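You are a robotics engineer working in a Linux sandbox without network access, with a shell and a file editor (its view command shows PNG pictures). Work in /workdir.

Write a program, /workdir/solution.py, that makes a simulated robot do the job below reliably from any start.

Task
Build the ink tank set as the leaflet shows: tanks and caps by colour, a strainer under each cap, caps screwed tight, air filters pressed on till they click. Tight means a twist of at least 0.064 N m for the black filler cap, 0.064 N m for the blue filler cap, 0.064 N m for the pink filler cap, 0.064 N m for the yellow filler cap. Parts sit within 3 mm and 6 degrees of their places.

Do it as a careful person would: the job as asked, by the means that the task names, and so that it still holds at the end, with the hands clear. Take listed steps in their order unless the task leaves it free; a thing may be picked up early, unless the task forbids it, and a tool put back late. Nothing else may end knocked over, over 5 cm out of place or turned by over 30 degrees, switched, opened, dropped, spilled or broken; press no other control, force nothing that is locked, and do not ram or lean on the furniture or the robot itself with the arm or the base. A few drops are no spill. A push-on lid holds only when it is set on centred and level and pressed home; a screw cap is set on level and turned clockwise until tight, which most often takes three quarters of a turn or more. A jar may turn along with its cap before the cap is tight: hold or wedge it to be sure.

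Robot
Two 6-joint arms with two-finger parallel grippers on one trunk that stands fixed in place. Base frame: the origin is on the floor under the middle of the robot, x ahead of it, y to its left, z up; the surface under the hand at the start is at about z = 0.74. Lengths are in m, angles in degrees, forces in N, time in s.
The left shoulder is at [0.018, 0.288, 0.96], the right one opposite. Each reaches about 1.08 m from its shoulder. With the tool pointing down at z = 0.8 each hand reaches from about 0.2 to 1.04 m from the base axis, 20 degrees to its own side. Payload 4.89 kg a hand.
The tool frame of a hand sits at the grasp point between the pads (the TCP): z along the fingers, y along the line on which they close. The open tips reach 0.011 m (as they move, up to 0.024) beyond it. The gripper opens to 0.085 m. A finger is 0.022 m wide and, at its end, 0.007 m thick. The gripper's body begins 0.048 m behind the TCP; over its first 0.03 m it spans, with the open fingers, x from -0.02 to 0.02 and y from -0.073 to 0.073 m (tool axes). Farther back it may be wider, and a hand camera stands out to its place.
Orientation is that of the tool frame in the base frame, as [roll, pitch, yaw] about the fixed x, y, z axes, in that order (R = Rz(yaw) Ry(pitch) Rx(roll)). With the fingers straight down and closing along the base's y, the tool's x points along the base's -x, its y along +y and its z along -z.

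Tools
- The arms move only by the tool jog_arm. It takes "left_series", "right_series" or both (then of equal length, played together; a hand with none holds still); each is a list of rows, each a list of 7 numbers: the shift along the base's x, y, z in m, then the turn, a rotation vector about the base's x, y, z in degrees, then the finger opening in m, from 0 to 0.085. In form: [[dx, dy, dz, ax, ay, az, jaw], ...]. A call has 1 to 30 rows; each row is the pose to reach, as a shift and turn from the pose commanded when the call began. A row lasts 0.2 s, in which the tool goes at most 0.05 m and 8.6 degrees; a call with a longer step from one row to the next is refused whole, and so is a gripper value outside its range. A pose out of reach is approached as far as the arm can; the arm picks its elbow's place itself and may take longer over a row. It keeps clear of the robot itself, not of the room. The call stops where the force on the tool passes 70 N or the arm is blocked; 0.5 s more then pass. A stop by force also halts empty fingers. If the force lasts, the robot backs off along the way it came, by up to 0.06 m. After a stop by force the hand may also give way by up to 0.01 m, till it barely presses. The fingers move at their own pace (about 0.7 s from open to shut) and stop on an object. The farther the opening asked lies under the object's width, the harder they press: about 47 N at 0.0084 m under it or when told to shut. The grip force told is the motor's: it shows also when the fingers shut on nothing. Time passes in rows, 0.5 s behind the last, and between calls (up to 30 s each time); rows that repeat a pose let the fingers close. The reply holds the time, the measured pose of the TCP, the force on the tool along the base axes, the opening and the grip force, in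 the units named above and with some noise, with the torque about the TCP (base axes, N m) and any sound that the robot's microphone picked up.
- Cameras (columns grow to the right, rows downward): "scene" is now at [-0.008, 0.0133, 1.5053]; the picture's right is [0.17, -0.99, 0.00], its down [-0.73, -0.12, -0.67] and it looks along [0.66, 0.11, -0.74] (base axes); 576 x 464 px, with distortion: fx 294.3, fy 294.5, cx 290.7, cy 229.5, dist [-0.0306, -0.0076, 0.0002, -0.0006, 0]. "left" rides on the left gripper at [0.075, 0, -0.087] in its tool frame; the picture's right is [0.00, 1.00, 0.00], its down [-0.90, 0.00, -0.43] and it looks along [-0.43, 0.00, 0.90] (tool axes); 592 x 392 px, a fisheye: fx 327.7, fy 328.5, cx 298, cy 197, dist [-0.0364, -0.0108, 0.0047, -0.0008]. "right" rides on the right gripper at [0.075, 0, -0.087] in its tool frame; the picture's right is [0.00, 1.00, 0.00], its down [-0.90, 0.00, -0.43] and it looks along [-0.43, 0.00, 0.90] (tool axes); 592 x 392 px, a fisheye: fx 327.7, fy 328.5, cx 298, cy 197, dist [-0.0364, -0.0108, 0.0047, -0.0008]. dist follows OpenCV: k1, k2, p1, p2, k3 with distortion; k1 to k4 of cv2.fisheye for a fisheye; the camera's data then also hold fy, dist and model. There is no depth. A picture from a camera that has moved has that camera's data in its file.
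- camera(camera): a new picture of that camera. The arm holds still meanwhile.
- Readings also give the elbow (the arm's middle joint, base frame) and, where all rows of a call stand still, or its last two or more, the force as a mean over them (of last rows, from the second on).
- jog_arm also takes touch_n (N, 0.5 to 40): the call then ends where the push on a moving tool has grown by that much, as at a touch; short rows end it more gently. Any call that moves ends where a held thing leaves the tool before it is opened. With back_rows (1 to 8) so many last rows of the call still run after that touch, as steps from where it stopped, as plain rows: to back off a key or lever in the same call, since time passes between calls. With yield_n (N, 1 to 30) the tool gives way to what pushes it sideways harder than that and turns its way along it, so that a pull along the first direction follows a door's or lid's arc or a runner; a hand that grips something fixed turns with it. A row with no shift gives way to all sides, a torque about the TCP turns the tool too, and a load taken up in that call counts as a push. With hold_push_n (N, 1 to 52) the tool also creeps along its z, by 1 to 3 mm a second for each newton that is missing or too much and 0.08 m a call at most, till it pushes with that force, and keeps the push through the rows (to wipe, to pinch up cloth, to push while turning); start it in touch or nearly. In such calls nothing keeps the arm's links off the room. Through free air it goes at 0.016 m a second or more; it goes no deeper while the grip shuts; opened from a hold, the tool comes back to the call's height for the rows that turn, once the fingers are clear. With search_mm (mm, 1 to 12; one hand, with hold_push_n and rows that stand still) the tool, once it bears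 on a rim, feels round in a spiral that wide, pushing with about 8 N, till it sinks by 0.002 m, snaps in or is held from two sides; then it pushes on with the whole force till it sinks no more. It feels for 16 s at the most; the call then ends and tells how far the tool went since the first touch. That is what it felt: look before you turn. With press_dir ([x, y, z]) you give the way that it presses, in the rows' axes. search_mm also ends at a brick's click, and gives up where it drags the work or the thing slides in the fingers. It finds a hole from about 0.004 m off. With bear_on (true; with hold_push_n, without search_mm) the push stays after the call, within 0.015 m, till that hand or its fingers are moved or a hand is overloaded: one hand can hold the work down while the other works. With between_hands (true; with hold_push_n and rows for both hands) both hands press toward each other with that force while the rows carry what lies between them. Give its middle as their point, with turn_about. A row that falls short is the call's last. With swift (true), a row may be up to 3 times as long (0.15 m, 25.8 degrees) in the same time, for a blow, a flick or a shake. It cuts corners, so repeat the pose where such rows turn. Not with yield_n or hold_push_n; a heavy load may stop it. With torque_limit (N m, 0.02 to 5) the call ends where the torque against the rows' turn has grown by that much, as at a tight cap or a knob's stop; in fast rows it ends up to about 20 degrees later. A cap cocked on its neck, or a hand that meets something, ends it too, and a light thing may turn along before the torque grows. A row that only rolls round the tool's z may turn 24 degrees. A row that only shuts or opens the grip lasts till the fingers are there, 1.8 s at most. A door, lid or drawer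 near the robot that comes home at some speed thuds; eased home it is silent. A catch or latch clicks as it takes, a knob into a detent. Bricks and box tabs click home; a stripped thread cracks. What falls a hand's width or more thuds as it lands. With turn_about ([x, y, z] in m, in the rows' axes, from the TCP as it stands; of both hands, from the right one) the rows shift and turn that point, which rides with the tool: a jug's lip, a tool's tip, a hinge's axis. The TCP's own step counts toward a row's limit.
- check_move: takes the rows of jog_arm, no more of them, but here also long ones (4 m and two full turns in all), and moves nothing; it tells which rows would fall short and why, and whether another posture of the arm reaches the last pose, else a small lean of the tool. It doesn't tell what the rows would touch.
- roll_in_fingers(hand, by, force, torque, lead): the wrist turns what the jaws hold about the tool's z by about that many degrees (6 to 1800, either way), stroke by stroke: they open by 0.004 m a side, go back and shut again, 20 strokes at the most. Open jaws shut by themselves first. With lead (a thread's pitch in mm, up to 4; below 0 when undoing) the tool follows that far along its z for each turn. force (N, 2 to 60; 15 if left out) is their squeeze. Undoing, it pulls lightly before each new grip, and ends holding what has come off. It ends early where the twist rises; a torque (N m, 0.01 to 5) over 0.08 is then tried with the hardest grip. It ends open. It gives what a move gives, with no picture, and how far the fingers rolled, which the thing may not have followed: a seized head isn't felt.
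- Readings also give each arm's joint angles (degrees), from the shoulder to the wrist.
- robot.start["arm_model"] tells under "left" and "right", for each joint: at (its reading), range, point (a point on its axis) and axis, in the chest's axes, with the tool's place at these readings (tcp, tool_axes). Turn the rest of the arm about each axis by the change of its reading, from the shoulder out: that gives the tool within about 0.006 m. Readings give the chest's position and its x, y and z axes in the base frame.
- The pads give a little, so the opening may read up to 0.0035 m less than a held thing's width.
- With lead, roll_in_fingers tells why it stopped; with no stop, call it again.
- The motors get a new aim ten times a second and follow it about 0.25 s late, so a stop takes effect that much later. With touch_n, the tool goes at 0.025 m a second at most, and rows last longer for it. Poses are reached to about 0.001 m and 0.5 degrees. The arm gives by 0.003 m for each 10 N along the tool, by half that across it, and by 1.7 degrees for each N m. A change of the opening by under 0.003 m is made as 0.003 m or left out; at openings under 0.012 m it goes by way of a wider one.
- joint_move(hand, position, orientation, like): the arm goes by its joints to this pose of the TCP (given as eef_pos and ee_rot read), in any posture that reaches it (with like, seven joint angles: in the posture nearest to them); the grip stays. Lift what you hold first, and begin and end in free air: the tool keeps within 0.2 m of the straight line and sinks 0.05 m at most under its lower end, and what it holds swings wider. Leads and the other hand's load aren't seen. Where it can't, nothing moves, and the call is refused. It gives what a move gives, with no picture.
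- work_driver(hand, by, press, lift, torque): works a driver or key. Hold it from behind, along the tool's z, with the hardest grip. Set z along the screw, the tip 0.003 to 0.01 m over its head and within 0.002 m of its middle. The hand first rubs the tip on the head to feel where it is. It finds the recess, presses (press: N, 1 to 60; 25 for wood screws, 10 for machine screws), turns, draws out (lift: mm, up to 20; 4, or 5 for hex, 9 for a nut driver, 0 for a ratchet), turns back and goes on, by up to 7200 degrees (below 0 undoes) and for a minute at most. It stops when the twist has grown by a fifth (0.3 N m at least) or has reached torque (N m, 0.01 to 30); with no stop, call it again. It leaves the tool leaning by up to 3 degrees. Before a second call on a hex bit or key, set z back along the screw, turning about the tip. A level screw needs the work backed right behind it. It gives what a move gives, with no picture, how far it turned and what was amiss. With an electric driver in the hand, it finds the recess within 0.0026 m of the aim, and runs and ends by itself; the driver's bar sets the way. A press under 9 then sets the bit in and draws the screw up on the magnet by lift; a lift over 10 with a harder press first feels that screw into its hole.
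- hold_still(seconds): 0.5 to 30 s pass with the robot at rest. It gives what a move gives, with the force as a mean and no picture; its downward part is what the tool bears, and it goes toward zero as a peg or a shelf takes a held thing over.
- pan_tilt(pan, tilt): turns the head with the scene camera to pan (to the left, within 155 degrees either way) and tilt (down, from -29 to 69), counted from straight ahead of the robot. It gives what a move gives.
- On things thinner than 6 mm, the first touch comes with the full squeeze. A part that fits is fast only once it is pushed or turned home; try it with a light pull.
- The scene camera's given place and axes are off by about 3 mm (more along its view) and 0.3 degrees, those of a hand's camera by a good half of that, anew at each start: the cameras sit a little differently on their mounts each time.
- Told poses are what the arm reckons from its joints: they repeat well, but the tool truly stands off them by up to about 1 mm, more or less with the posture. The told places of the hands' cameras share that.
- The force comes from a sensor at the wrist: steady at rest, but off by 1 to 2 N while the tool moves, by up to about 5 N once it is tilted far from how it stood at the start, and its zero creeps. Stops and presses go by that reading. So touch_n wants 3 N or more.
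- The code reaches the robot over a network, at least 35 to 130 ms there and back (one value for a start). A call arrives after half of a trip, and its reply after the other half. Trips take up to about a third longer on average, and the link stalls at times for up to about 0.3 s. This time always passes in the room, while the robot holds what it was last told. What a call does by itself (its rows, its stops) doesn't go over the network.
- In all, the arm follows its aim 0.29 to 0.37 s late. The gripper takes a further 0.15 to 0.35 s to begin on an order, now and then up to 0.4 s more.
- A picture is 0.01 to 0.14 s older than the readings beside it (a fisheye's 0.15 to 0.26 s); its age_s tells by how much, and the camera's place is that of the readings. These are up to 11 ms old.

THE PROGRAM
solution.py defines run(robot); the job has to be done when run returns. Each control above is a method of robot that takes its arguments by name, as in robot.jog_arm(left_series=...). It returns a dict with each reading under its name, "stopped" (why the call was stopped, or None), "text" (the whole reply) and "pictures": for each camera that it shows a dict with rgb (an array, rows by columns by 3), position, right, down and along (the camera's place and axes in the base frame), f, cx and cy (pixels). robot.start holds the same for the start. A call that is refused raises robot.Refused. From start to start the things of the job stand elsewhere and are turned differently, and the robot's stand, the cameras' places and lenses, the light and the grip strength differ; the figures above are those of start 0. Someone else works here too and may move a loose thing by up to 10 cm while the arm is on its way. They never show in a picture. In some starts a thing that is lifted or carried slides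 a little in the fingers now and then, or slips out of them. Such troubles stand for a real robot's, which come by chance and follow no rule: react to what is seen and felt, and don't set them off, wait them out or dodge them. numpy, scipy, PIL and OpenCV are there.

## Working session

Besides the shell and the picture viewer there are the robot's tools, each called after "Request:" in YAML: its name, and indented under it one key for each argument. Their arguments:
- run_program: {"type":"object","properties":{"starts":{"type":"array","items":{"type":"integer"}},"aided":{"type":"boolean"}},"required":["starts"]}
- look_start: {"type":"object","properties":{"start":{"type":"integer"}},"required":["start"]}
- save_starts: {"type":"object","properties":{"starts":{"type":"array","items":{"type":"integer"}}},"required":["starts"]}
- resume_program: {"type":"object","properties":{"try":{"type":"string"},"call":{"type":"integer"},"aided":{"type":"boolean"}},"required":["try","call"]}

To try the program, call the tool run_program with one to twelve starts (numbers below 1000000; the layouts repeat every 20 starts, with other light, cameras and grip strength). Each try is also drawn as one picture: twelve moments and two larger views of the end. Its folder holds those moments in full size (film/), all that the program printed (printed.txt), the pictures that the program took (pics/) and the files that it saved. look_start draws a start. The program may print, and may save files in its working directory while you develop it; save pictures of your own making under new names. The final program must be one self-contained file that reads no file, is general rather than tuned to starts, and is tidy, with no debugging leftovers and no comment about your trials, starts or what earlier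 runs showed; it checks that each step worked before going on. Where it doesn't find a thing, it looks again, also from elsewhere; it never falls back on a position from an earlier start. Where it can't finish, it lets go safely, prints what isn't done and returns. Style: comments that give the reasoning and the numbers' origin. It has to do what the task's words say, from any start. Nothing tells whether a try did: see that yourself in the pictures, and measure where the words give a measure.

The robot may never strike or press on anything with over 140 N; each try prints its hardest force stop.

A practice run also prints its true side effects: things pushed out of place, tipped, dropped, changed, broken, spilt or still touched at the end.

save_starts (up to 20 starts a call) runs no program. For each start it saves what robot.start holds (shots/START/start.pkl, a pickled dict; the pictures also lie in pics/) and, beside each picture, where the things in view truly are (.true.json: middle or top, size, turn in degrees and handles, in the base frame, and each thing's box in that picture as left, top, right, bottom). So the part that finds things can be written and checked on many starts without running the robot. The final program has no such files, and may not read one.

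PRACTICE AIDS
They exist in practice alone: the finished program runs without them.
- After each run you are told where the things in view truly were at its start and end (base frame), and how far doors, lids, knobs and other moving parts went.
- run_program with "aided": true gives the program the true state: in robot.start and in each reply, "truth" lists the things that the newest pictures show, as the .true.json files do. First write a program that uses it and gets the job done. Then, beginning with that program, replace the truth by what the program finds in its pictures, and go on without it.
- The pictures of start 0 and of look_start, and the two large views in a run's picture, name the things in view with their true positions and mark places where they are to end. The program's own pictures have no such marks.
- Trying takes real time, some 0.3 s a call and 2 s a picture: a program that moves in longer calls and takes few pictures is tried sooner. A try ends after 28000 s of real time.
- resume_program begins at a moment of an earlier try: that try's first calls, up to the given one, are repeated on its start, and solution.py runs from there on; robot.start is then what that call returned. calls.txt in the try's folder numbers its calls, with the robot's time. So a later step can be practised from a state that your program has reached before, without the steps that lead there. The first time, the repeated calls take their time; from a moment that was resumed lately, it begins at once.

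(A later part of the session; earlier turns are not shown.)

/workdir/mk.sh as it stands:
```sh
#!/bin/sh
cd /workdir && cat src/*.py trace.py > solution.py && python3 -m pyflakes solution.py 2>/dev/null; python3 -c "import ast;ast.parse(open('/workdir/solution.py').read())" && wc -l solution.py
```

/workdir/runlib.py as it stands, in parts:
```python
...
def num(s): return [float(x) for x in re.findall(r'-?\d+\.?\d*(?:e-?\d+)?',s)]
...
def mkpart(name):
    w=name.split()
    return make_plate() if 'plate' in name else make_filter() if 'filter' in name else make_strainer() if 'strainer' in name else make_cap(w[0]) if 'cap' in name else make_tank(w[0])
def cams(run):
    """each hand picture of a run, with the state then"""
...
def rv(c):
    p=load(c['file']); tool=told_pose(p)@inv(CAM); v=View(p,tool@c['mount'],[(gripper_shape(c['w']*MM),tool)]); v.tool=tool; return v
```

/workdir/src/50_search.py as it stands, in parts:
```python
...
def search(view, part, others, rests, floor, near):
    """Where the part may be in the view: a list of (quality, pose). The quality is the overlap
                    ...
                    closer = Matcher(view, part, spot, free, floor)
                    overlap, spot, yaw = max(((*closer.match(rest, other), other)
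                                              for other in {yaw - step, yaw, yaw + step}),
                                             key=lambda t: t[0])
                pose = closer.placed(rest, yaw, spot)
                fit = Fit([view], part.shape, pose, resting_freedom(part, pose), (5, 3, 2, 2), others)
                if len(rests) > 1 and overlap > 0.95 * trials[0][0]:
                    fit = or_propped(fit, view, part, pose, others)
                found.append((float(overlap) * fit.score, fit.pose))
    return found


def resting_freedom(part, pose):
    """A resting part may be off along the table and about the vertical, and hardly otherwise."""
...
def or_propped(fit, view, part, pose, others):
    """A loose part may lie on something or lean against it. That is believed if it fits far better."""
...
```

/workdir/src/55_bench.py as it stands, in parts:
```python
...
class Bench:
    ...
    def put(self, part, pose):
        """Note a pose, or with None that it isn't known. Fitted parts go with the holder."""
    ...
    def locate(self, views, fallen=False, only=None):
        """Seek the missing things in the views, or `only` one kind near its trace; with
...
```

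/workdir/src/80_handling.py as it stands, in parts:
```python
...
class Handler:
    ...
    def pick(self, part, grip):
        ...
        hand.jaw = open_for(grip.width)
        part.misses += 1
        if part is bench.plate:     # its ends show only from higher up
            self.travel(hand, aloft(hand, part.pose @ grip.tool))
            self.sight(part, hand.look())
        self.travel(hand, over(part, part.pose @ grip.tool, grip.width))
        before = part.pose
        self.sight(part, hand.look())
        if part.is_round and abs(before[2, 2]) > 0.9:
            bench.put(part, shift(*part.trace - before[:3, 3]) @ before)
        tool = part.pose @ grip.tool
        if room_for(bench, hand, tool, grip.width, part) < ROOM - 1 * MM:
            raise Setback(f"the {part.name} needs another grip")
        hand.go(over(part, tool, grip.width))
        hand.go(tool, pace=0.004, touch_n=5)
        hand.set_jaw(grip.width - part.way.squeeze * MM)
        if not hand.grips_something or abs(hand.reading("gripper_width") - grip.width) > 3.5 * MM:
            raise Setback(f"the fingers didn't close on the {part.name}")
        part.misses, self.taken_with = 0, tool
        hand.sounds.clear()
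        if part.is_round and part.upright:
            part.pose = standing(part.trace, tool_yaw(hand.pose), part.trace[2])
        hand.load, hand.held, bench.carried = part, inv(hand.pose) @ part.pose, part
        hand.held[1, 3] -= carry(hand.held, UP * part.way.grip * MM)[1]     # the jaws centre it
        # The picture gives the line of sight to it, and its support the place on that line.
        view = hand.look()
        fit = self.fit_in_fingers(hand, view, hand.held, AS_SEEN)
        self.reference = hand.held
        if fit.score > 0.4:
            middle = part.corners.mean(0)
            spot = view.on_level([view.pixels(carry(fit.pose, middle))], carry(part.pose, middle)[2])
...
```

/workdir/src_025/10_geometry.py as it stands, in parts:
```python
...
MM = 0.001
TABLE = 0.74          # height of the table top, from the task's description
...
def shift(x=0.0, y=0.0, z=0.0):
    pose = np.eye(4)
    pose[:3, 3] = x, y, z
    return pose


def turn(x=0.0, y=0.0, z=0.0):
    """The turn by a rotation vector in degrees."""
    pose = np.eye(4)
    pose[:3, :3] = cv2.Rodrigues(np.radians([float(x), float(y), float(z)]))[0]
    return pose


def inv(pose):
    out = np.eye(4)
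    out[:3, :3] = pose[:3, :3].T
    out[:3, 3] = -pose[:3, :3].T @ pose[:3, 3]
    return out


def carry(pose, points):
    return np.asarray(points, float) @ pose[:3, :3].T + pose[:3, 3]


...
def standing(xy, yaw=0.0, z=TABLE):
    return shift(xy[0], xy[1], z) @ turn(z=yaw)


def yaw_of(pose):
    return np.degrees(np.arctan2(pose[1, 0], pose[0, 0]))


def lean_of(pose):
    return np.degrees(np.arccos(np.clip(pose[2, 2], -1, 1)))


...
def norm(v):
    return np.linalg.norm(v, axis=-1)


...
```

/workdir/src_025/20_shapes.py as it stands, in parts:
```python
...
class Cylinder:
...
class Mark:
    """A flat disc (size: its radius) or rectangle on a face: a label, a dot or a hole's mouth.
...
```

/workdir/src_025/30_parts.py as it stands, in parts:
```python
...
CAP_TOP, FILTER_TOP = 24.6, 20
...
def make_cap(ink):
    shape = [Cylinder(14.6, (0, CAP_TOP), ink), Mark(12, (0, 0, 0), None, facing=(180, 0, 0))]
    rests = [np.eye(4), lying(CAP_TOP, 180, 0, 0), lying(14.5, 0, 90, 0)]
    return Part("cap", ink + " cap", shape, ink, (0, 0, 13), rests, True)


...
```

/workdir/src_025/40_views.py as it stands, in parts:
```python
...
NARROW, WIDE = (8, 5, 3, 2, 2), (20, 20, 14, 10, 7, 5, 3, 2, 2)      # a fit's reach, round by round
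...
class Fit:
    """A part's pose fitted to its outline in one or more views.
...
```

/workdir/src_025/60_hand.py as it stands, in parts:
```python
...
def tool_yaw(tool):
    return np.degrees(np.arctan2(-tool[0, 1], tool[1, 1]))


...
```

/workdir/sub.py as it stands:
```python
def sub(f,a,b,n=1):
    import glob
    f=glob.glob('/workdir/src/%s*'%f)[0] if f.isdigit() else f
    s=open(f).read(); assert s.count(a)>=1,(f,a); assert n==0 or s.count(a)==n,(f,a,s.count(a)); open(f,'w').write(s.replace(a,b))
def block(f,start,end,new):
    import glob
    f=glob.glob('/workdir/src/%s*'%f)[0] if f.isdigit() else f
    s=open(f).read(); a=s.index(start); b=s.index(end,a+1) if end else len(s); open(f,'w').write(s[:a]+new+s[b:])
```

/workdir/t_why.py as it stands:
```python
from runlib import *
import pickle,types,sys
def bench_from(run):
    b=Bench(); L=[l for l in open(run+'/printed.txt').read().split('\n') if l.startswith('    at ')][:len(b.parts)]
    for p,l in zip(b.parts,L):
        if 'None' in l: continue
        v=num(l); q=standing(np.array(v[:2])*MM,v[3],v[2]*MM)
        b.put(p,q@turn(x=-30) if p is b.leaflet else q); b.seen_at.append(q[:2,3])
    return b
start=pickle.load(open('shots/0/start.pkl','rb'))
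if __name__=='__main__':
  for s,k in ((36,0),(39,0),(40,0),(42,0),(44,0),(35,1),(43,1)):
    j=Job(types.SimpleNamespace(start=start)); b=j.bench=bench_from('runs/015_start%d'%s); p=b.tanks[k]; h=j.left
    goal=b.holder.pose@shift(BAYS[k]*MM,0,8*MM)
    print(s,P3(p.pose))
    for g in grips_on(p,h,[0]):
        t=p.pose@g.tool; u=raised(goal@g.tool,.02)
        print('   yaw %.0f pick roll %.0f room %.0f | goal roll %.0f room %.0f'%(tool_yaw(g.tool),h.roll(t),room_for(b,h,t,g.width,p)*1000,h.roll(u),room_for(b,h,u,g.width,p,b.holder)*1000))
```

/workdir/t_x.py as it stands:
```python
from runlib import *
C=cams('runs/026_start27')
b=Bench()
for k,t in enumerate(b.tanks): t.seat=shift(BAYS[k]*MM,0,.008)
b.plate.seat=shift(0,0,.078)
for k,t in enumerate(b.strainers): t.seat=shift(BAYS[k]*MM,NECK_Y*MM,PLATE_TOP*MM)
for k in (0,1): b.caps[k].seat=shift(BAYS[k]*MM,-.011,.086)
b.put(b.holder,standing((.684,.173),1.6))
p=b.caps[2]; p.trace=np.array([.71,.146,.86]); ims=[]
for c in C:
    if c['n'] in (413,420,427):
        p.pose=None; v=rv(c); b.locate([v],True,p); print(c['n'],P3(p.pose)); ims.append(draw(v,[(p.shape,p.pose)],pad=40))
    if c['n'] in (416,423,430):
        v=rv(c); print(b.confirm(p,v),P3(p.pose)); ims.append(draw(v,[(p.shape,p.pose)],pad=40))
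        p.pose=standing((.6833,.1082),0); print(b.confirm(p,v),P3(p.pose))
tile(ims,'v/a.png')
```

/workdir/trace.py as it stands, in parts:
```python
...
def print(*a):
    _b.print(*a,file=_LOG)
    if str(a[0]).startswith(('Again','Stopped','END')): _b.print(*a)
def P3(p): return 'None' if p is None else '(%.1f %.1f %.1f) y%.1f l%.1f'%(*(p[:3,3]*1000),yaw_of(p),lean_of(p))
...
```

View /workdir/v/a.png

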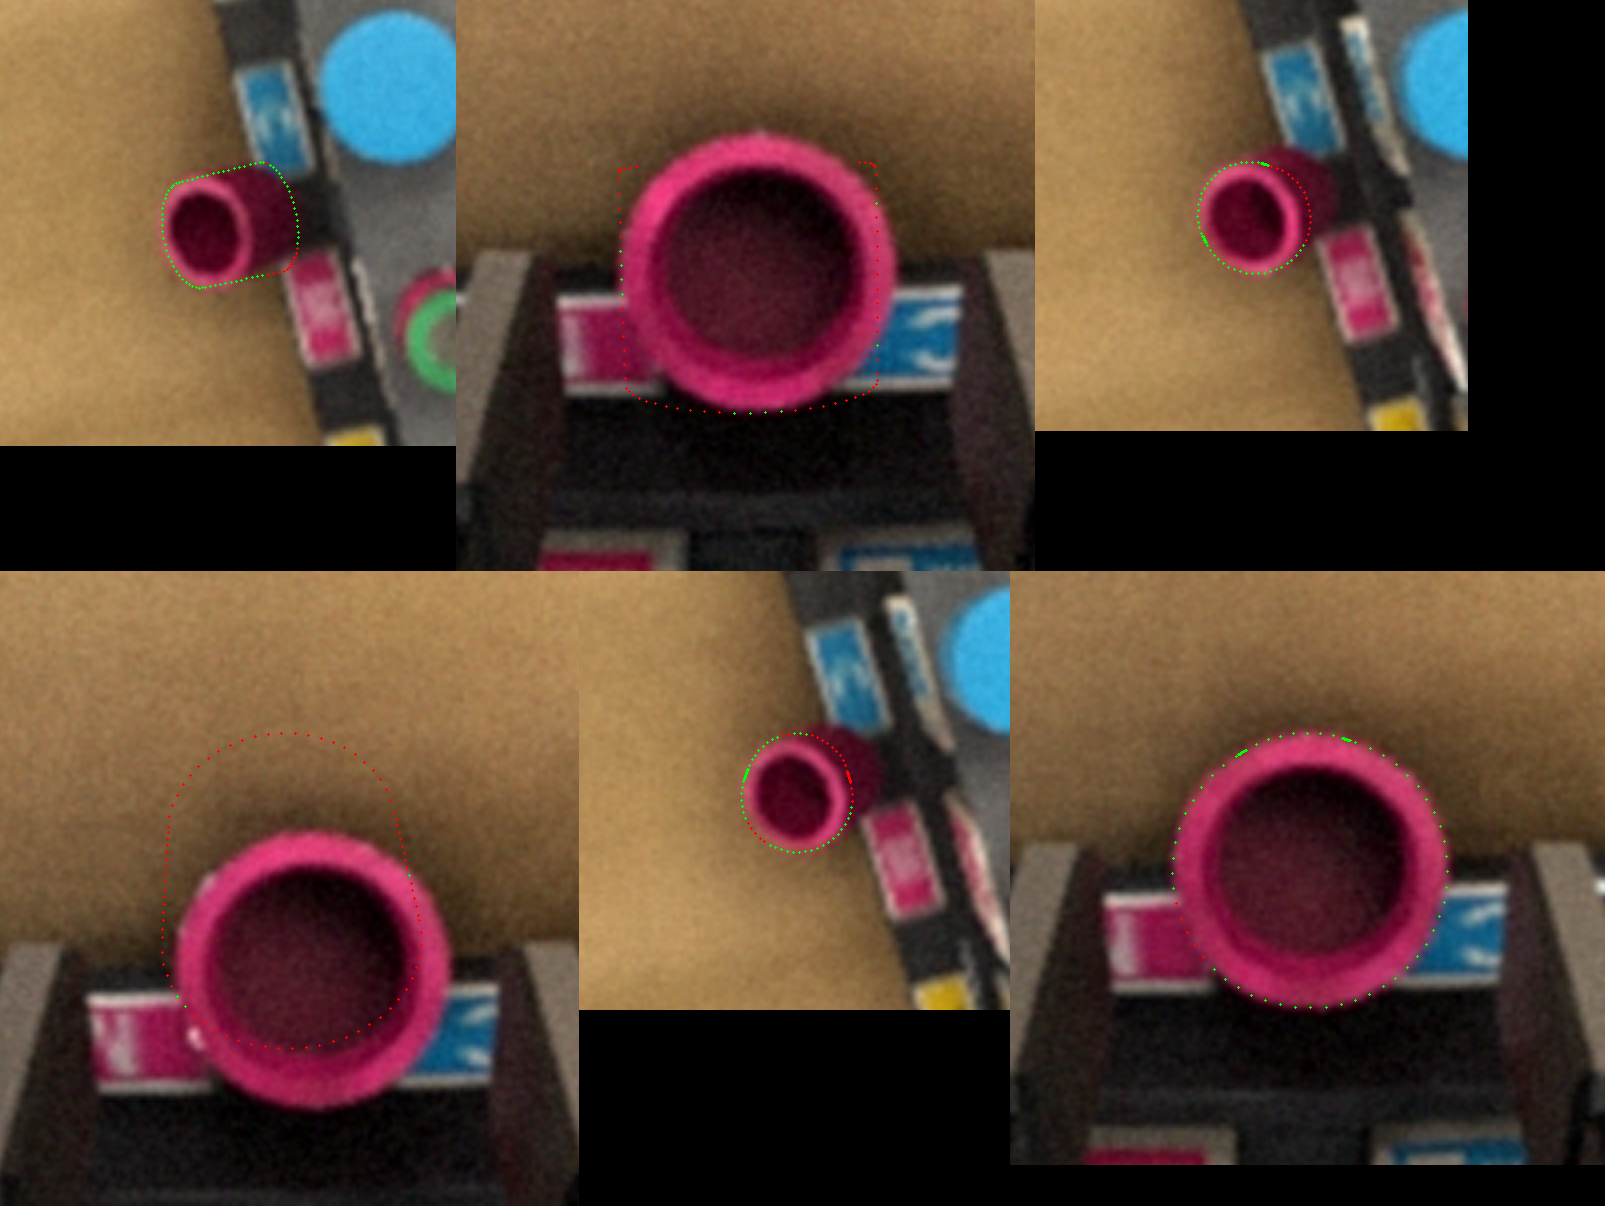

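```bash
cd /workdir; export OMP_NUM_THREADS=1 OPENBLAS_NUM_THREADS=1; python3 - <<'E'
from sub import *
sub('30','''    shape = [Cylinder(14.6, (0, CAP_TOP), ink), Mark(12, (0, 0, 0), None, facing=(180, 0, 0))]
''','''    shape = [Cylinder(14.6, (0, CAP_TOP), ink),
             Mark(11.1, (0, 0, 0), None, "label", hole=True, facing=(180, 0, 0))]
''')
sub('50','''                found.append((float(overlap) * fit.score, fit.pose))
''','''                # A cap has the same outer outline from both ends, so a mouth that fits counts extra.
                mouth = part.kind == "cap" and carry(inv(fit.pose), view.eye)[2] < 0
                found.append((float(overlap) * fit.score * (1.2 if mouth else 1), fit.pose))
''')
sub('80','''        if part.is_round and abs(before[2, 2]) > 0.9:
            bench.put(part, shift(*part.trace - before[:3, 3]) @ before)
''','''        if part.is_round:           # its turn about its own axis can't be seen
            part.pose = part.pose @ turn(z=yaw_of(inv(part.pose) @ before))
''')
sub('80','''            part.pose = standing(part.trace, tool_yaw(hand.pose), part.trace[2])
''','''            part.pose = part.pose @ turn(z=tool_yaw(grip.tool))
''')
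E
python3 t_x.py
cat > t_free.py <<'E'
from runlib import *
import sys,collections
S=collections.defaultdict(list)
for run in sorted(glob.glob('runs/02[16]_*')+glob.glob('runs/019_*')):
    try: C=cams(run)
    except Exception as e: print(run,e); continue
    for c in C:
        f=[l for l in c['fits'] if 'confirm<sight<pick' in l]
        if not f or 'tank' in c['part'] or 'plate' in c['part']: continue
        m=re.search(r'pick ([\d.]+)/(\d+) \[.*\] \((.*)\) y(\S+) l(\S+)',f[-1]); sc=float(m[1]); lean=float(m[5])
        if lean>5: continue
        S[c['part']].append(sc)
        if sc<0.72:
            p=mkpart(c['part']); xyz=np.array(num(m[3]))*MM; pose=standing(xyz,0,xyz[2]); v=rv(c)
            a=Fit([v],p.shape,pose,resting_freedom(p,pose)); b=Fit([v],p.shape,pose,(8,8,8,12,12,0),WIDE+NARROW)
            print(run,c['n'],p.name,sc,'%.2f %.2f'%(a.score,b.score),b.step)
for k in S: print(k,len(S[k]),np.percentile(S[k],[0,5,25,50]))
E
python3 t_free.py
```

```text
413 (684.6 105.7 765.6) yaw 0.17 lean 152.88
True (683.6 105.9 770.5) yaw -0.35 lean 150.93
True (683.9 120.7 750.8) yaw -0.25 lean 37.30
420 (685.2 107.3 764.6) yaw -0.00 lean 180.00
True (683.7 106.1 770.6) yaw 0.04 lean 155.10
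True (688.1 119.0 748.5) yaw -3.15 lean 32.67
427 (685.1 107.6 764.6) yaw 0.00 lean 179.99
True (683.4 105.6 771.6) yaw 0.09 lean 155.08
False (683.3 108.2 740.0) yaw 0.00 lean 0.00
runs/019_start54 163 strainer 0.71 0.69 0.90 [ 2.81  0.7  -2.96  0.   -0.92  0.  ]
runs/019_start55 470 air filter 0.0 0.00 0.00 [0. 0. 0. 0. 0. 0.]
runs/019_start56 162 strainer 0.59 0.58 0.93 [ 2.63  0.43 -4.85  0.4  -0.11  0.  ]
runs/019_start56 196 strainer 0.53 0.57 0.95 [ 3.34  0.51 -5.34  0.4  -0.46  0.  ]
runs/019_start56 272 blue cap 0.67 0.67 1.00 [ 1.47  0.28 -3.24 -0.03 -2.56  0.  ]
runs/019_start59 194 black cap 0.71 0.86 0.99 [-0.37  0.07 -0.91 -1.61 -1.53  0.  ]
runs/019_start60 126 strainer 0.0 0.00 0.00 [0. 0. 0. 0. 0. 0.]
runs/019_start62 127 strainer 0.0 0.00 0.00 [0. 0. 0. 0. 0. 0.]
runs/019_start64 231 black cap 0.7 0.92 0.97 [ 0.39 -1.1  -1.48 -0.4  -0.46  0.  ]
runs/019_start68 193 strainer 0.61 0.63 0.95 [ 2.29  0.75 -4.4   0.2  -0.24  0.  ]
runs/019_start68 269 blue cap 0.0 0.00 0.00 [0. 0. 0. 0. 0. 0.]
runs/019_start68 277 blue cap 0.65 0.65 1.00 [ 1.3   0.19 -3.71 -0.05 -2.04  0.  ]
runs/021_start72 196 strainer 0.55 0.53 0.92 [ 3.65  0.86 -3.79  0.55 -0.16  0.  ]
runs/021_start72 212 strainer 0.0 0.00 0.00 [0. 0. 0. 0. 0. 0.]
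runs/021_start73 201 strainer 0.0 0.00 0.00 [0. 0. 0. 0. 0. 0.]
runs/021_start74 127 strainer 0.0 0.00 0.00 [0. 0. 0. 0. 0. 0.]
runs/021_start76 272 blue cap 0.69 0.69 1.00 [ 1.14 -0.   -2.19 -0.28 -2.67  0.  ]
runs/021_start77 150 strainer 0.08 0.08 0.07 [-1.17 -0.   -0.43  0.13 -1.6   0.  ]
runs/021_start78 401 air filter 0.0 0.00 0.00 [0. 0. 0. 0. 0. 0.]
runs/026_start22 464 air filter 0.0 0.00 0.00 [0. 0. 0. 0. 0. 0.]
runs/026_start23 246 strainer 0.47 0.45 0.91 [ 4.8   1.09 -4.71  0.01 -1.54  0.  ]
runs/026_start23 276 strainer 0.69 0.63 0.95 [ 2.11  0.62 -4.2   0.63 -0.56  0.  ]
runs/026_start24 493 air filter 0.0 0.00 0.00 [0. 0. 0. 0. 0. 0.]
runs/026_start25 532 air filter 0.0 0.00 0.00 [0. 0. 0. 0. 0. 0.]
runs/026_start26 323 blue cap 0.0 0.00 0.00 [0. 0. 0. 0. 0. 0.]
runs/026_start27 261 strainer 0.18 0.21 0.56 [  7.46  -6.83 -11.94  -9.1   -6.32   0.  ]
runs/026_start27 416 pink cap 0.42 0.38 0.97 [ 1.45  7.93 10.88 37.51 -1.09  0.  ]
runs/026_start27 423 pink cap 0.37 0.38 0.97 [ 0.59  8.17 10.78 37.81  1.02  0.  ]
runs/026_start27 430 pink cap 0.34 0.33 0.94 [-1.4   4.29  8.78 26.94  5.11  0.  ]
runs/026_start27 437 pink cap 0.35 0.35 0.98 [ 0.87  7.96 11.06 38.28 -0.22  0.  ]
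runs/026_start27 444 pink cap 0.35 0.38 0.95 [ 0.57  8.49 10.96 38.76  0.84  0.  ]
runs/026_start27 451 pink cap 0.31 0.33 0.97 [ 0.01  7.96 10.65 38.58  1.75  0.  ]
runs/026_start27 458 pink cap 0.37 0.36 0.79 [-0.15  2.64  7.3  21.44  2.85  0.  ]
runs/026_start28 194 strainer 0.0 0.00 0.00 [0. 0. 0. 0. 0. 0.]
runs/026_start29 328 blue cap 0.67 0.67 1.00 [ 0.66 -0.05 -2.04 -0.05 -2.62  0.  ]
strainer 181 [0.   0.53 0.9  0.93]
black cap 32 [0.7  0.72 0.8  0.94]
blue cap 43 [0.   0.65 0.83 1.  ]
pink cap 38 [0.31 0.35 0.84 0.94]
yellow cap 32 [0.78 0.8  0.86 0.91]
air filter 137 [0.   0.79 0.96 0.99]
```

View /workdir/v/a.png

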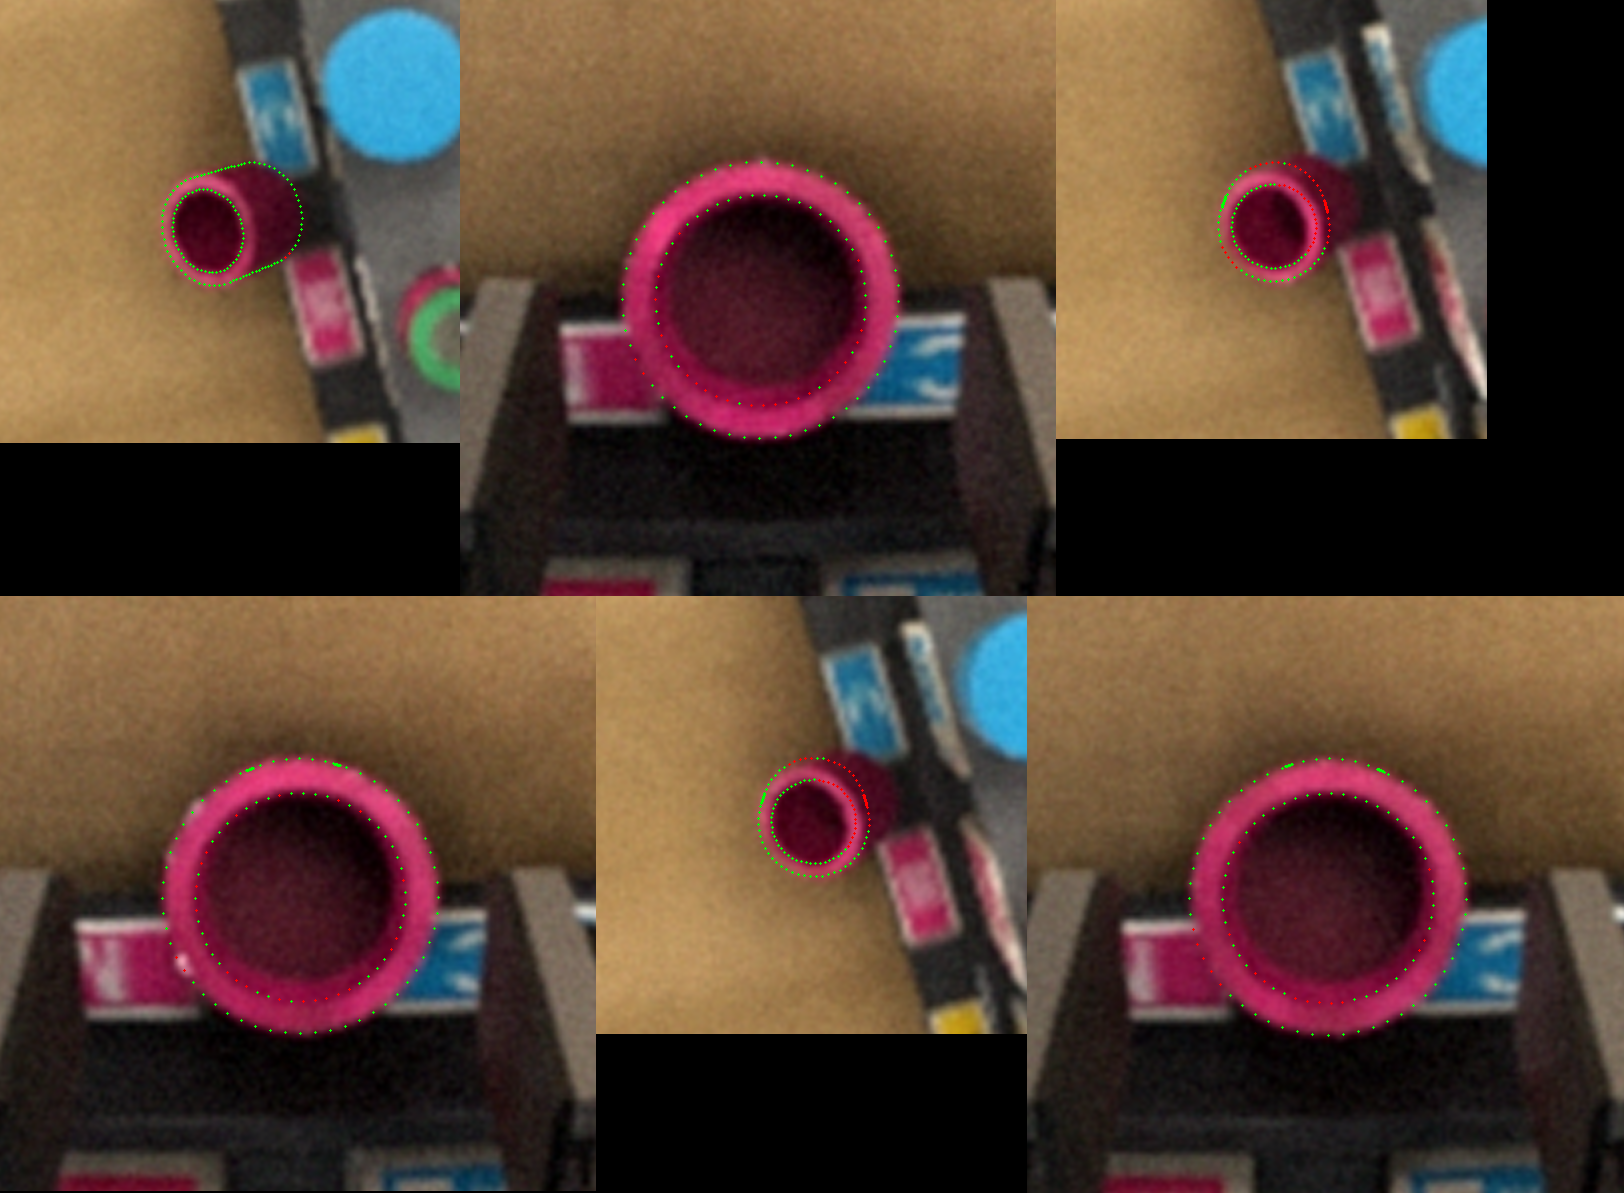

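```bash
cd /workdir; export OMP_NUM_THREADS=1 OPENBLAS_NUM_THREADS=1; python3 - <<'E'
from sub import *
block('50','def or_propped',None,'''def or_propped(fit, view, part, pose, others):
    """A loose part may lie on something or lean against it. That is believed if it fits far better
    and lifts the part by more than the 5 mm that a camera's place may be off along its view."""
    if fit.score < 0.7 and part.way:
        freedom = (8, 8, 8, 12, 12, 0 if part.is_round else 12)
        free = Fit([view], part.shape, pose, freedom, WIDE + NARROW, others)
        before, after = (carry(f.pose, part.corners)[:, 2] for f in (fit, free))
        if free.score > max(0.65, fit.score + 0.15) and (after - before).max() > 5 * MM \\
                and after.min() > TABLE - 5 * MM:
            return free
    return fit
''')
E
python3 t_x.py; cat t_all.py | head -40; (time python3 t_plan2.py 1 6 0 2 4 6 8 10 12 14 16 18 > /tmp/p1.txt 2>&1 &  time python3 t_plan2.py 1 6 1 3 5 7 9 11 13 15 17 19 > /tmp/p2.txt 2>&1; wait) 2>&1 | grep real; cat /tmp/p1.txt /tmp/p2.txt
```

```text
413 (684.6 105.7 765.6) yaw 0.17 lean 152.88
False (684.6 105.7 765.6) yaw 0.17 lean 152.88
True (683.9 120.7 750.8) yaw -0.25 lean 37.30
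420 (685.2 107.3 764.6) yaw -0.00 lean 180.00
True (683.7 106.1 770.6) yaw 0.04 lean 155.10
True (688.1 119.0 748.5) yaw -3.15 lean 32.67
427 (685.1 107.6 764.6) yaw 0.00 lean 179.99
True (683.4 105.6 771.6) yaw 0.09 lean 155.08
False (683.3 108.2 740.0) yaw 0.00 lean 0.00
from t_why import *
import time
def surveyed(run):
    f='v/b2_%s.pkl'%run.split('/')[-1]
    import os
    if not os.path.exists(f):
        F=sorted(glob.glob(f'{run}/pics/*.png'),key=lambda f:int(f.split('/')[-1].split('_')[0]))[3:12]
        b=Bench(); b.locate([lv(f) for f in F]); pickle.dump([p.pose for p in b.parts],open(f,'wb'))
    b=Bench()
    for p,q in zip(b.parts,pickle.load(open(f,'rb'))):
        b.put(p,q)
        if q is not None: b.seen_at.append(q[:2,3])
    return b
RUNS={s%20:glob.glob('runs/01[58]_start%d'%s)[0] for s in range(34,54)}
if __name__=='__main__':
  for s in map(int,sys.argv[1:]):
    j=Job(types.SimpleNamespace(start=start)); b=j.bench=surveyed(RUNS[s]); out=[]
    for p in b.strainers+b.caps+b.filters:
        if p.pose is None: out.append(p.name+' MISSING'); continue
        r=max([room_for(b,g.hand,p.pose@g.tool,g.width,p) for g in j.rightings(p,-0.02)],default=-1)
        if r<0.006: out.append('%s %s room %.0f'%(p.name,P3(p.pose)[:14],r*1000))
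    print(s,P3(b.leaflet.pose),out,flush=True)
real	0m0.388s
real	0m0.409s
Traceback (most recent call last):
  File "/workdir/t_plan2.py", line 39, in <module>
    try: j.fetch(j.hand_for(seat),[p],seat); res='ok'
                 ~~~~~~~~~~^^^^^^
  File "/workdir/src/90_job.py", line 106, in hand_for
    if hand.stretch(tool_at([*spot[:2], CLEAR + 0.02])) < 0 and spot[1] * hand.side > -0.25:
                    ~~~~~~~^^^^^^^^^^^^^^^^^^^^^^^^^^^
  File "/workdir/src/60_hand.py", line 16, in tool_at
    return shift(*point) @ turn(z=yaw) @ turn(y=-pitch) @ DOWN
           ~~~~~^^^^^^^^
  File "/workdir/src/10_geometry.py", line 21, in shift
    pose[:3, 3] = x, y, z
    ~~~~^^^^^^^
ValueError: setting an array element with a sequence. The requested array would exceed the maximum number of dimension of 1.
Traceback (most recent call last):
  File "/workdir/t_plan2.py", line 39, in <module>
    try: j.fetch(j.hand_for(seat),[p],seat); res='ok'
                 ~~~~~~~~~~^^^^^^
  File "/workdir/src/90_job.py", line 106, in hand_for
    if hand.stretch(tool_at([*spot[:2], CLEAR + 0.02])) < 0 and spot[1] * hand.side > -0.25:
                    ~~~~~~~^^^^^^^^^^^^^^^^^^^^^^^^^^^
  File "/workdir/src/60_hand.py", line 16, in tool_at
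    return shift(*point) @ turn(z=yaw) @ turn(y=-pitch) @ DOWN
           ~~~~~^^^^^^^^
  File "/workdir/src/10_geometry.py", line 21, in shift
    pose[:3, 3] = x, y, z
    ~~~~^^^^^^^
ValueError: setting an array element with a sequence. The requested array would exceed the maximum number of dimension of 1.
```

```bash
cd /workdir; export OMP_NUM_THREADS=1 OPENBLAS_NUM_THREADS=1; cat >> t_x.py <<'E'
for c in C:
    if c['n'] in (416,423,430,437,444,451,458):
        p.pose=None; v=rv(c); b.locate([v],True,p); print(c['n'],p.pose is not None and P3(p.pose))
E
python3 t_x.py | tail -7; sed -i 's/j.hand_for(seat)/j.hand_for(carry(j.bench.holder.pose,seat[:3,3]))/' t_plan2.py;  (time python3 t_plan2.py 1 6 0 2 4 6 8 10 12 14 16 18 > /tmp/p1.txt 2>&1 &  time python3 t_plan2.py 1 6 1 3 5 7 9 11 13 15 17 19 > /tmp/p2.txt 2>&1; wait) 2>&1 | grep real; cat /tmp/p1.txt /tmp/p2.txt
```

```text
416 (683.6 105.9 770.7) yaw -0.19 lean 155.03
423 (683.7 106.0 770.7) yaw 0.03 lean 155.29
430 (683.4 105.5 771.6) yaw 0.10 lean 155.09
437 (683.7 105.1 771.8) yaw 0.12 lean 156.19
444 (682.5 117.2 747.7) yaw 0.64 lean 25.55
451 (683.1 117.0 747.6) yaw 0.26 lean 25.50
458 (683.7 105.2 771.7) yaw 0.19 lean 156.14
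real	2m14.794s
real	2m54.173s
0 4 blue tank (625.8 327.0 758.0) yaw 67.99 lean 90.00 by holder 1 PUSH60/0 l35/8 >0(55) l0/44 ok 2s
4 3 yellow tank (626.8 305.3 768.0) yaw 39.37 lean 90.00 by holder 1 PUSH70/40 l0/12 >90(0) l35/76 >0(55) l0/13 ok 5s
4 4 air filter (753.3 -25.3 748.6) yaw -124.04 lean 90.00 by strainer rack 6 PUSH30/0 r35/16 >0(55) l0/14 ok 2s
6 0 black cap (685.3 153.0 754.5) yaw -32.26 lean 90.00 by holder 8 PUSH60/25 PUSH20/25 l0/-2 >90(0) l35/28 >0(55) l0/28 ok 12s
6 3 black tank (611.4 286.5 758.0) yaw -116.73 lean 90.00 by yellow tank 0 [yellow tank]l0/23 >0(0) [blue tank]l0/23 >0(0) l35/53 >0(55) l0/69 ok 3s
8 0 black tank (667.5 288.8 768.0) yaw -31.01 lean 90.00 by blue tank 2 [blue tank]l0/13 >0(0) r35/11 >0(55) l0/28 ok 2s
8 5 pink cap (710.1 298.2 754.5) yaw 87.44 lean 90.00 by holder 4 PUSH60/25 l35/9 >0(55) l0/8 ok 7s
10 2 blue tank (652.7 499.1 758.0) yaw -156.10 lean 90.00 by yellow tank 3 [yellow tank]l0/10 >0(0) l50/13 >0(40) l0/22 ok 2s
12 4 pink cap (703.5 105.4 754.5) yaw -155.51 lean 90.00 by holder 8 PUSH50/40 r10/14 >90(10) r35/17 >0(55) l0/16 ok 12s
14 0 air filter (741.0 166.5 760.0) yaw -10.15 lean 180.00 by holder 0 PUSH100/25 r35/11 >90(55) r35/22 >0(55) l0/23 ok 19s
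0 60
1 5 black tank (464.4 226.9 768.0) yaw 23.94 lean 90.00 by yellow tank 5 [yellow tank]l20/5 >0(20) r0/38 >90(0) r35/11 >0(55) l0/37 ok 3s
7 1 strainer (795.0 124.7 746.3) yaw 32.12 lean 78.00 by holder 2  FAIL no push of 0 1s
7 5 strainer (721.2 205.7 746.3) yaw 163.14 lean 78.00 by holder 0 PUSH160/25 l23/26 >0(55) l0/20 ok 10s
9 3 blue tank (572.2 222.5 758.0) yaw -152.59 lean 90.00 by holder 8 PUSH30/0 l45/8 >90(45) r35/9 >0(55) l0/37 ok 5s
9 4 black cap (589.1 55.9 754.5) yaw 16.54 lean 90.00 by holder 0 PUSH60/40 r35/9 >90(35) l50/32 >0(40) l0/36 ok 11s
11 0 air filter (734.7 -41.6 748.6) yaw 102.52 lean 90.00 by strainer rack 2 PUSH90/40 l35/14 >0(55) l0/43 ok 6s
11 5 air filter (686.8 205.6 748.6) yaw 139.40 lean 90.00 by holder 1 PUSH100/40 r55/0 >0(35) l0/22 ok 13s
13 3 black cap (504.6 140.8 754.5) yaw 111.21 lean 90.00 by pink cap 3 [pink cap]r0/7 >0(0) l35/14 >0(55) l0/42 ok 3s
17 1 air filter (561.9 127.9 760.0) yaw 136.78 lean 180.00 by holder 3 PUSH110/25 r35/12 >90(55) l35/29 >0(55) l0/19 ok 22s
17 4 pink cap (503.4 124.6 754.5) yaw 44.29 lean 90.00 by holder 5 PUSH50/40 r10/9 >90(10) r35/14 >0(55) l0/18 ok 3s
19 4 strainer (599.2 234.3 746.3) yaw -97.35 lean 78.00 by holder 7 PUSH30/40 r2/-2 >90(10) r35/30 >0(55) l0/79 ok 3s
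1 60
```

```bash
cd /workdir; export OMP_NUM_THREADS=1 OPENBLAS_NUM_THREADS=1; sed -i 's/(1.2 if mouth else 1)/(1.3 if mouth else 1)/' src/50_search.py; cat > t_cap.py <<'E'
from runlib import *
import collections
R=collections.defaultdict(list)
for run in sorted(glob.glob('runs/026_*')):
    C=cams(run)
    for c in C:
        if c['part'] and 'cap' in c['part'] and not c['loaded'] and ('find' in c['who'] or 'pick' in c['who']):
            p=mkpart(c['part']); v=rv(c)
            m=[re.search(r'\] \((.*)\) y(\S+) l(\S+)',l) for l in c['fits']]
            L=open(run+'/printed.txt').read().split('\n')
            if m and m[0]: xyz=np.array(num(m[0][1]))*MM; lean=float(m[0][3])
            else:
                m=re.search(r'at \w+ cap \((.*)\) y\S+ l(\S+)','\n'.join(L[c['line']:c['line']+3]))
                if not m: continue
                xyz=np.array(num(m[1]))*MM; lean=float(m[2])
            F=[(q,P) for q,P in search(v,p,[],p.rests,TABLE,xyz) if norm(P[:2,3]-xyz[:2])<0.035]
            best=[max([q for q,P in F if lo<=lean_of(P)<hi],default=0) for lo,hi in ((0,45),(45,135),(135,181))]
            print(run[-7:],c['n'],c['who'][:14],p.name,lean,np.array(best),'' if np.argmax(best)==round(lean/90) else '<<<<')
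E
python3 t_cap.py
```

```text
start20 197 look<pick<_pic black cap 0.0 [0.84 0.36 0.62] 
start20 239 look<pick<_pic blue cap 0.0 [0.95 0.39 0.73] 
start20 279 look<pick<_pic pink cap 0.0 [0.96 0.41 0.75] 
start20 322 look<pick<_pic yellow cap 0.1 [0.94 0.4  0.72] 
start21 238 look<pick<_pic black cap 0.0 [0.92 0.41 0.7 ] 
start21 281 look<pick<_pic blue cap 0.0 [0.71 0.2  0.51] 
start21 297 look<pick<_pic blue cap 0.0 [0.95 0.42 0.74] 
start21 311 look<look<find blue cap 180.0 [0.8  0.61 1.15] 
start21 319 look<look<find blue cap 180.0 [0.79 0.37 1.12] 
start21 329 look<look<find blue cap 180.0 [0.74 0.31 1.11] 
start21 339 look<look<find blue cap 180.0 [0.7  0.32 1.05] 
start21 344 look<pick<_pic blue cap 180.0 [0.55 0.31 0.7 ] 
start22 287 look<pick<_pic black cap 0.0 [0.91 0.38 0.68] 
start22 331 look<pick<_pic blue cap 0.0 [0.96 0.41 0.74] 
start22 375 look<pick<_pic pink cap 0.0 [0.96 0.43 0.75] 
start22 417 look<pick<_pic yellow cap 0.0 [0.92 0.42 0.69] 
start23 360 look<pick<_pic black cap 0.0 [0.91 0.4  0.68] 
start23 404 look<pick<_pic blue cap 0.0 [0.95 0.42 0.72] 
start23 446 look<pick<_pic pink cap 0.0 [0.96 0.37 0.74] 
start23 489 look<pick<_pic yellow cap 0.0 [0.92 0.4  0.7 ] 
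start24 321 look<pick<_pic black cap 0.0 [0.9  0.45 0.66] 
start24 365 look<pick<_pic blue cap 0.0 [0.95 0.35 0.72] 
start24 407 look<pick<_pic pink cap 0.0 [0.96 0.37 0.74] 
start24 448 look<pick<_pic yellow cap 0.0 [0.94 0.36 0.72] 
start25 264 look<pick<_pic black cap 0.0 [0.91 0.35 0.67] 
start25 280 look<pick<_pic black cap 0.0 [0.89 0.34 0.65] 
start25 325 look<pick<_pic blue cap 0.0 [0.85 0.38 0.65] 
start25 341 look<pick<_pic blue cap 0.0 [0.95 0.39 0.73] 
start25 355 look<look<find blue cap 0.0 [0.93 0.73 0.7 ] 
start25 358 look<pick<_pic blue cap 0.1 [0.96 0.39 0.74] 
start25 402 look<pick<_pic pink cap 0.0 [0.93 0.39 0.72] 
start25 448 look<pick<_pic yellow cap 0.0 [0.76 0.45 0.59] 
start25 464 look<pick<_pic yellow cap 0.0 [0.89 0.36 0.68] 
start26 281 look<pick<_pic black cap 0.0 [0.84 0.37 0.63] 
start26 323 look<pick<_pic blue cap 0.0 [0 0 0] 
start26 328 look<pick<_pic blue cap 0.1 [0.95 0.4  0.73] 
start26 380 look<pick<_pic pink cap 0.0 [0.96 0.4  0.74] 
start26 422 look<pick<_pic yellow cap 0.0 [0.74 0.34 0.57] 
start26 438 look<pick<_pic yellow cap 0.0 [0.95 0.41 0.72] 
start27 314 look<pick<_pic black cap 0.0 [0.83 0.38 0.63] 
start27 358 look<pick<_pic blue cap 0.0 [0.94 0.42 0.72] 
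start27 399 look<pick<_pic pink cap 0.0 [0.9  0.39 0.7 ] 
start27 413 look<look<find pink cap 0.0 [0.75 0.66 0.83] <<<<
start27 416 look<pick<_pic pink cap 0.0 [0.67 0.64 0.71] <<<<
start27 420 look<look<find pink cap 0.0 [0.56 0.56 0.46] <<<<
start27 423 look<pick<_pic pink cap 0.0 [0.67 0.23 0.75] <<<<
start27 427 look<look<find pink cap 0.0 [0.56 0.36 0.52] 
start27 430 look<pick<_pic pink cap 0.0 [0.51 0.21 0.71] <<<<
start27 434 look<look<find pink cap 0.0 [0.57 0.49 0.51] 
start27 437 look<pick<_pic pink cap 0.0 [0.67 0.22 0.74] <<<<
start27 441 look<look<find pink cap 0.0 [0.57 0.33 0.53] 
start27 444 look<pick<_pic pink cap 0.0 [0.65 0.23 0.73] <<<<
start27 448 look<look<find pink cap 0.0 [0.54 0.32 0.56] <<<<
start27 451 look<pick<_pic pink cap 0.0 [0.66 0.26 0.09] 
start27 455 look<look<find pink cap 0.0 [0.38 0.32 0.51] <<<<
start27 458 look<pick<_pic pink cap 0.0 [0.65 0.2  0.73] <<<<
start28 234 look<pick<_pic black cap 0.0 [0.89 0.38 0.65] 
start28 277 look<pick<_pic blue cap 0.0 [0.95 0.37 0.72] 
start28 319 look<pick<_pic pink cap 0.0 [0.95 0.38 0.72] 
start28 331 look<look<find pink cap 0.0 [0.91 0.39 0.68] 
start28 334 look<pick<_pic pink cap 0.0 [0.83 0.39 0.64] 
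start28 378 look<pick<_pic yellow cap 0.0 [0.88 0.39 0.66] 
start29 286 look<pick<_pic black cap 0.0 [0.88 0.35 0.64] 
start29 328 look<pick<_pic blue cap 0.0 [0.63 0.34 0.47] 
start29 344 look<pick<_pic blue cap 0.0 [0.9  0.4  0.69] 
start29 389 look<pick<_pic pink cap 0.0 [0.96 0.4  0.75] 
start29 430 look<pick<_pic yellow cap 0.0 [0.92 0.41 0.7 ] 
```

```bash
cd /workdir; cp -r src src_027; ./mk.sh; cat x4.py >> solution.py
```

```text
2038 solution.py
```

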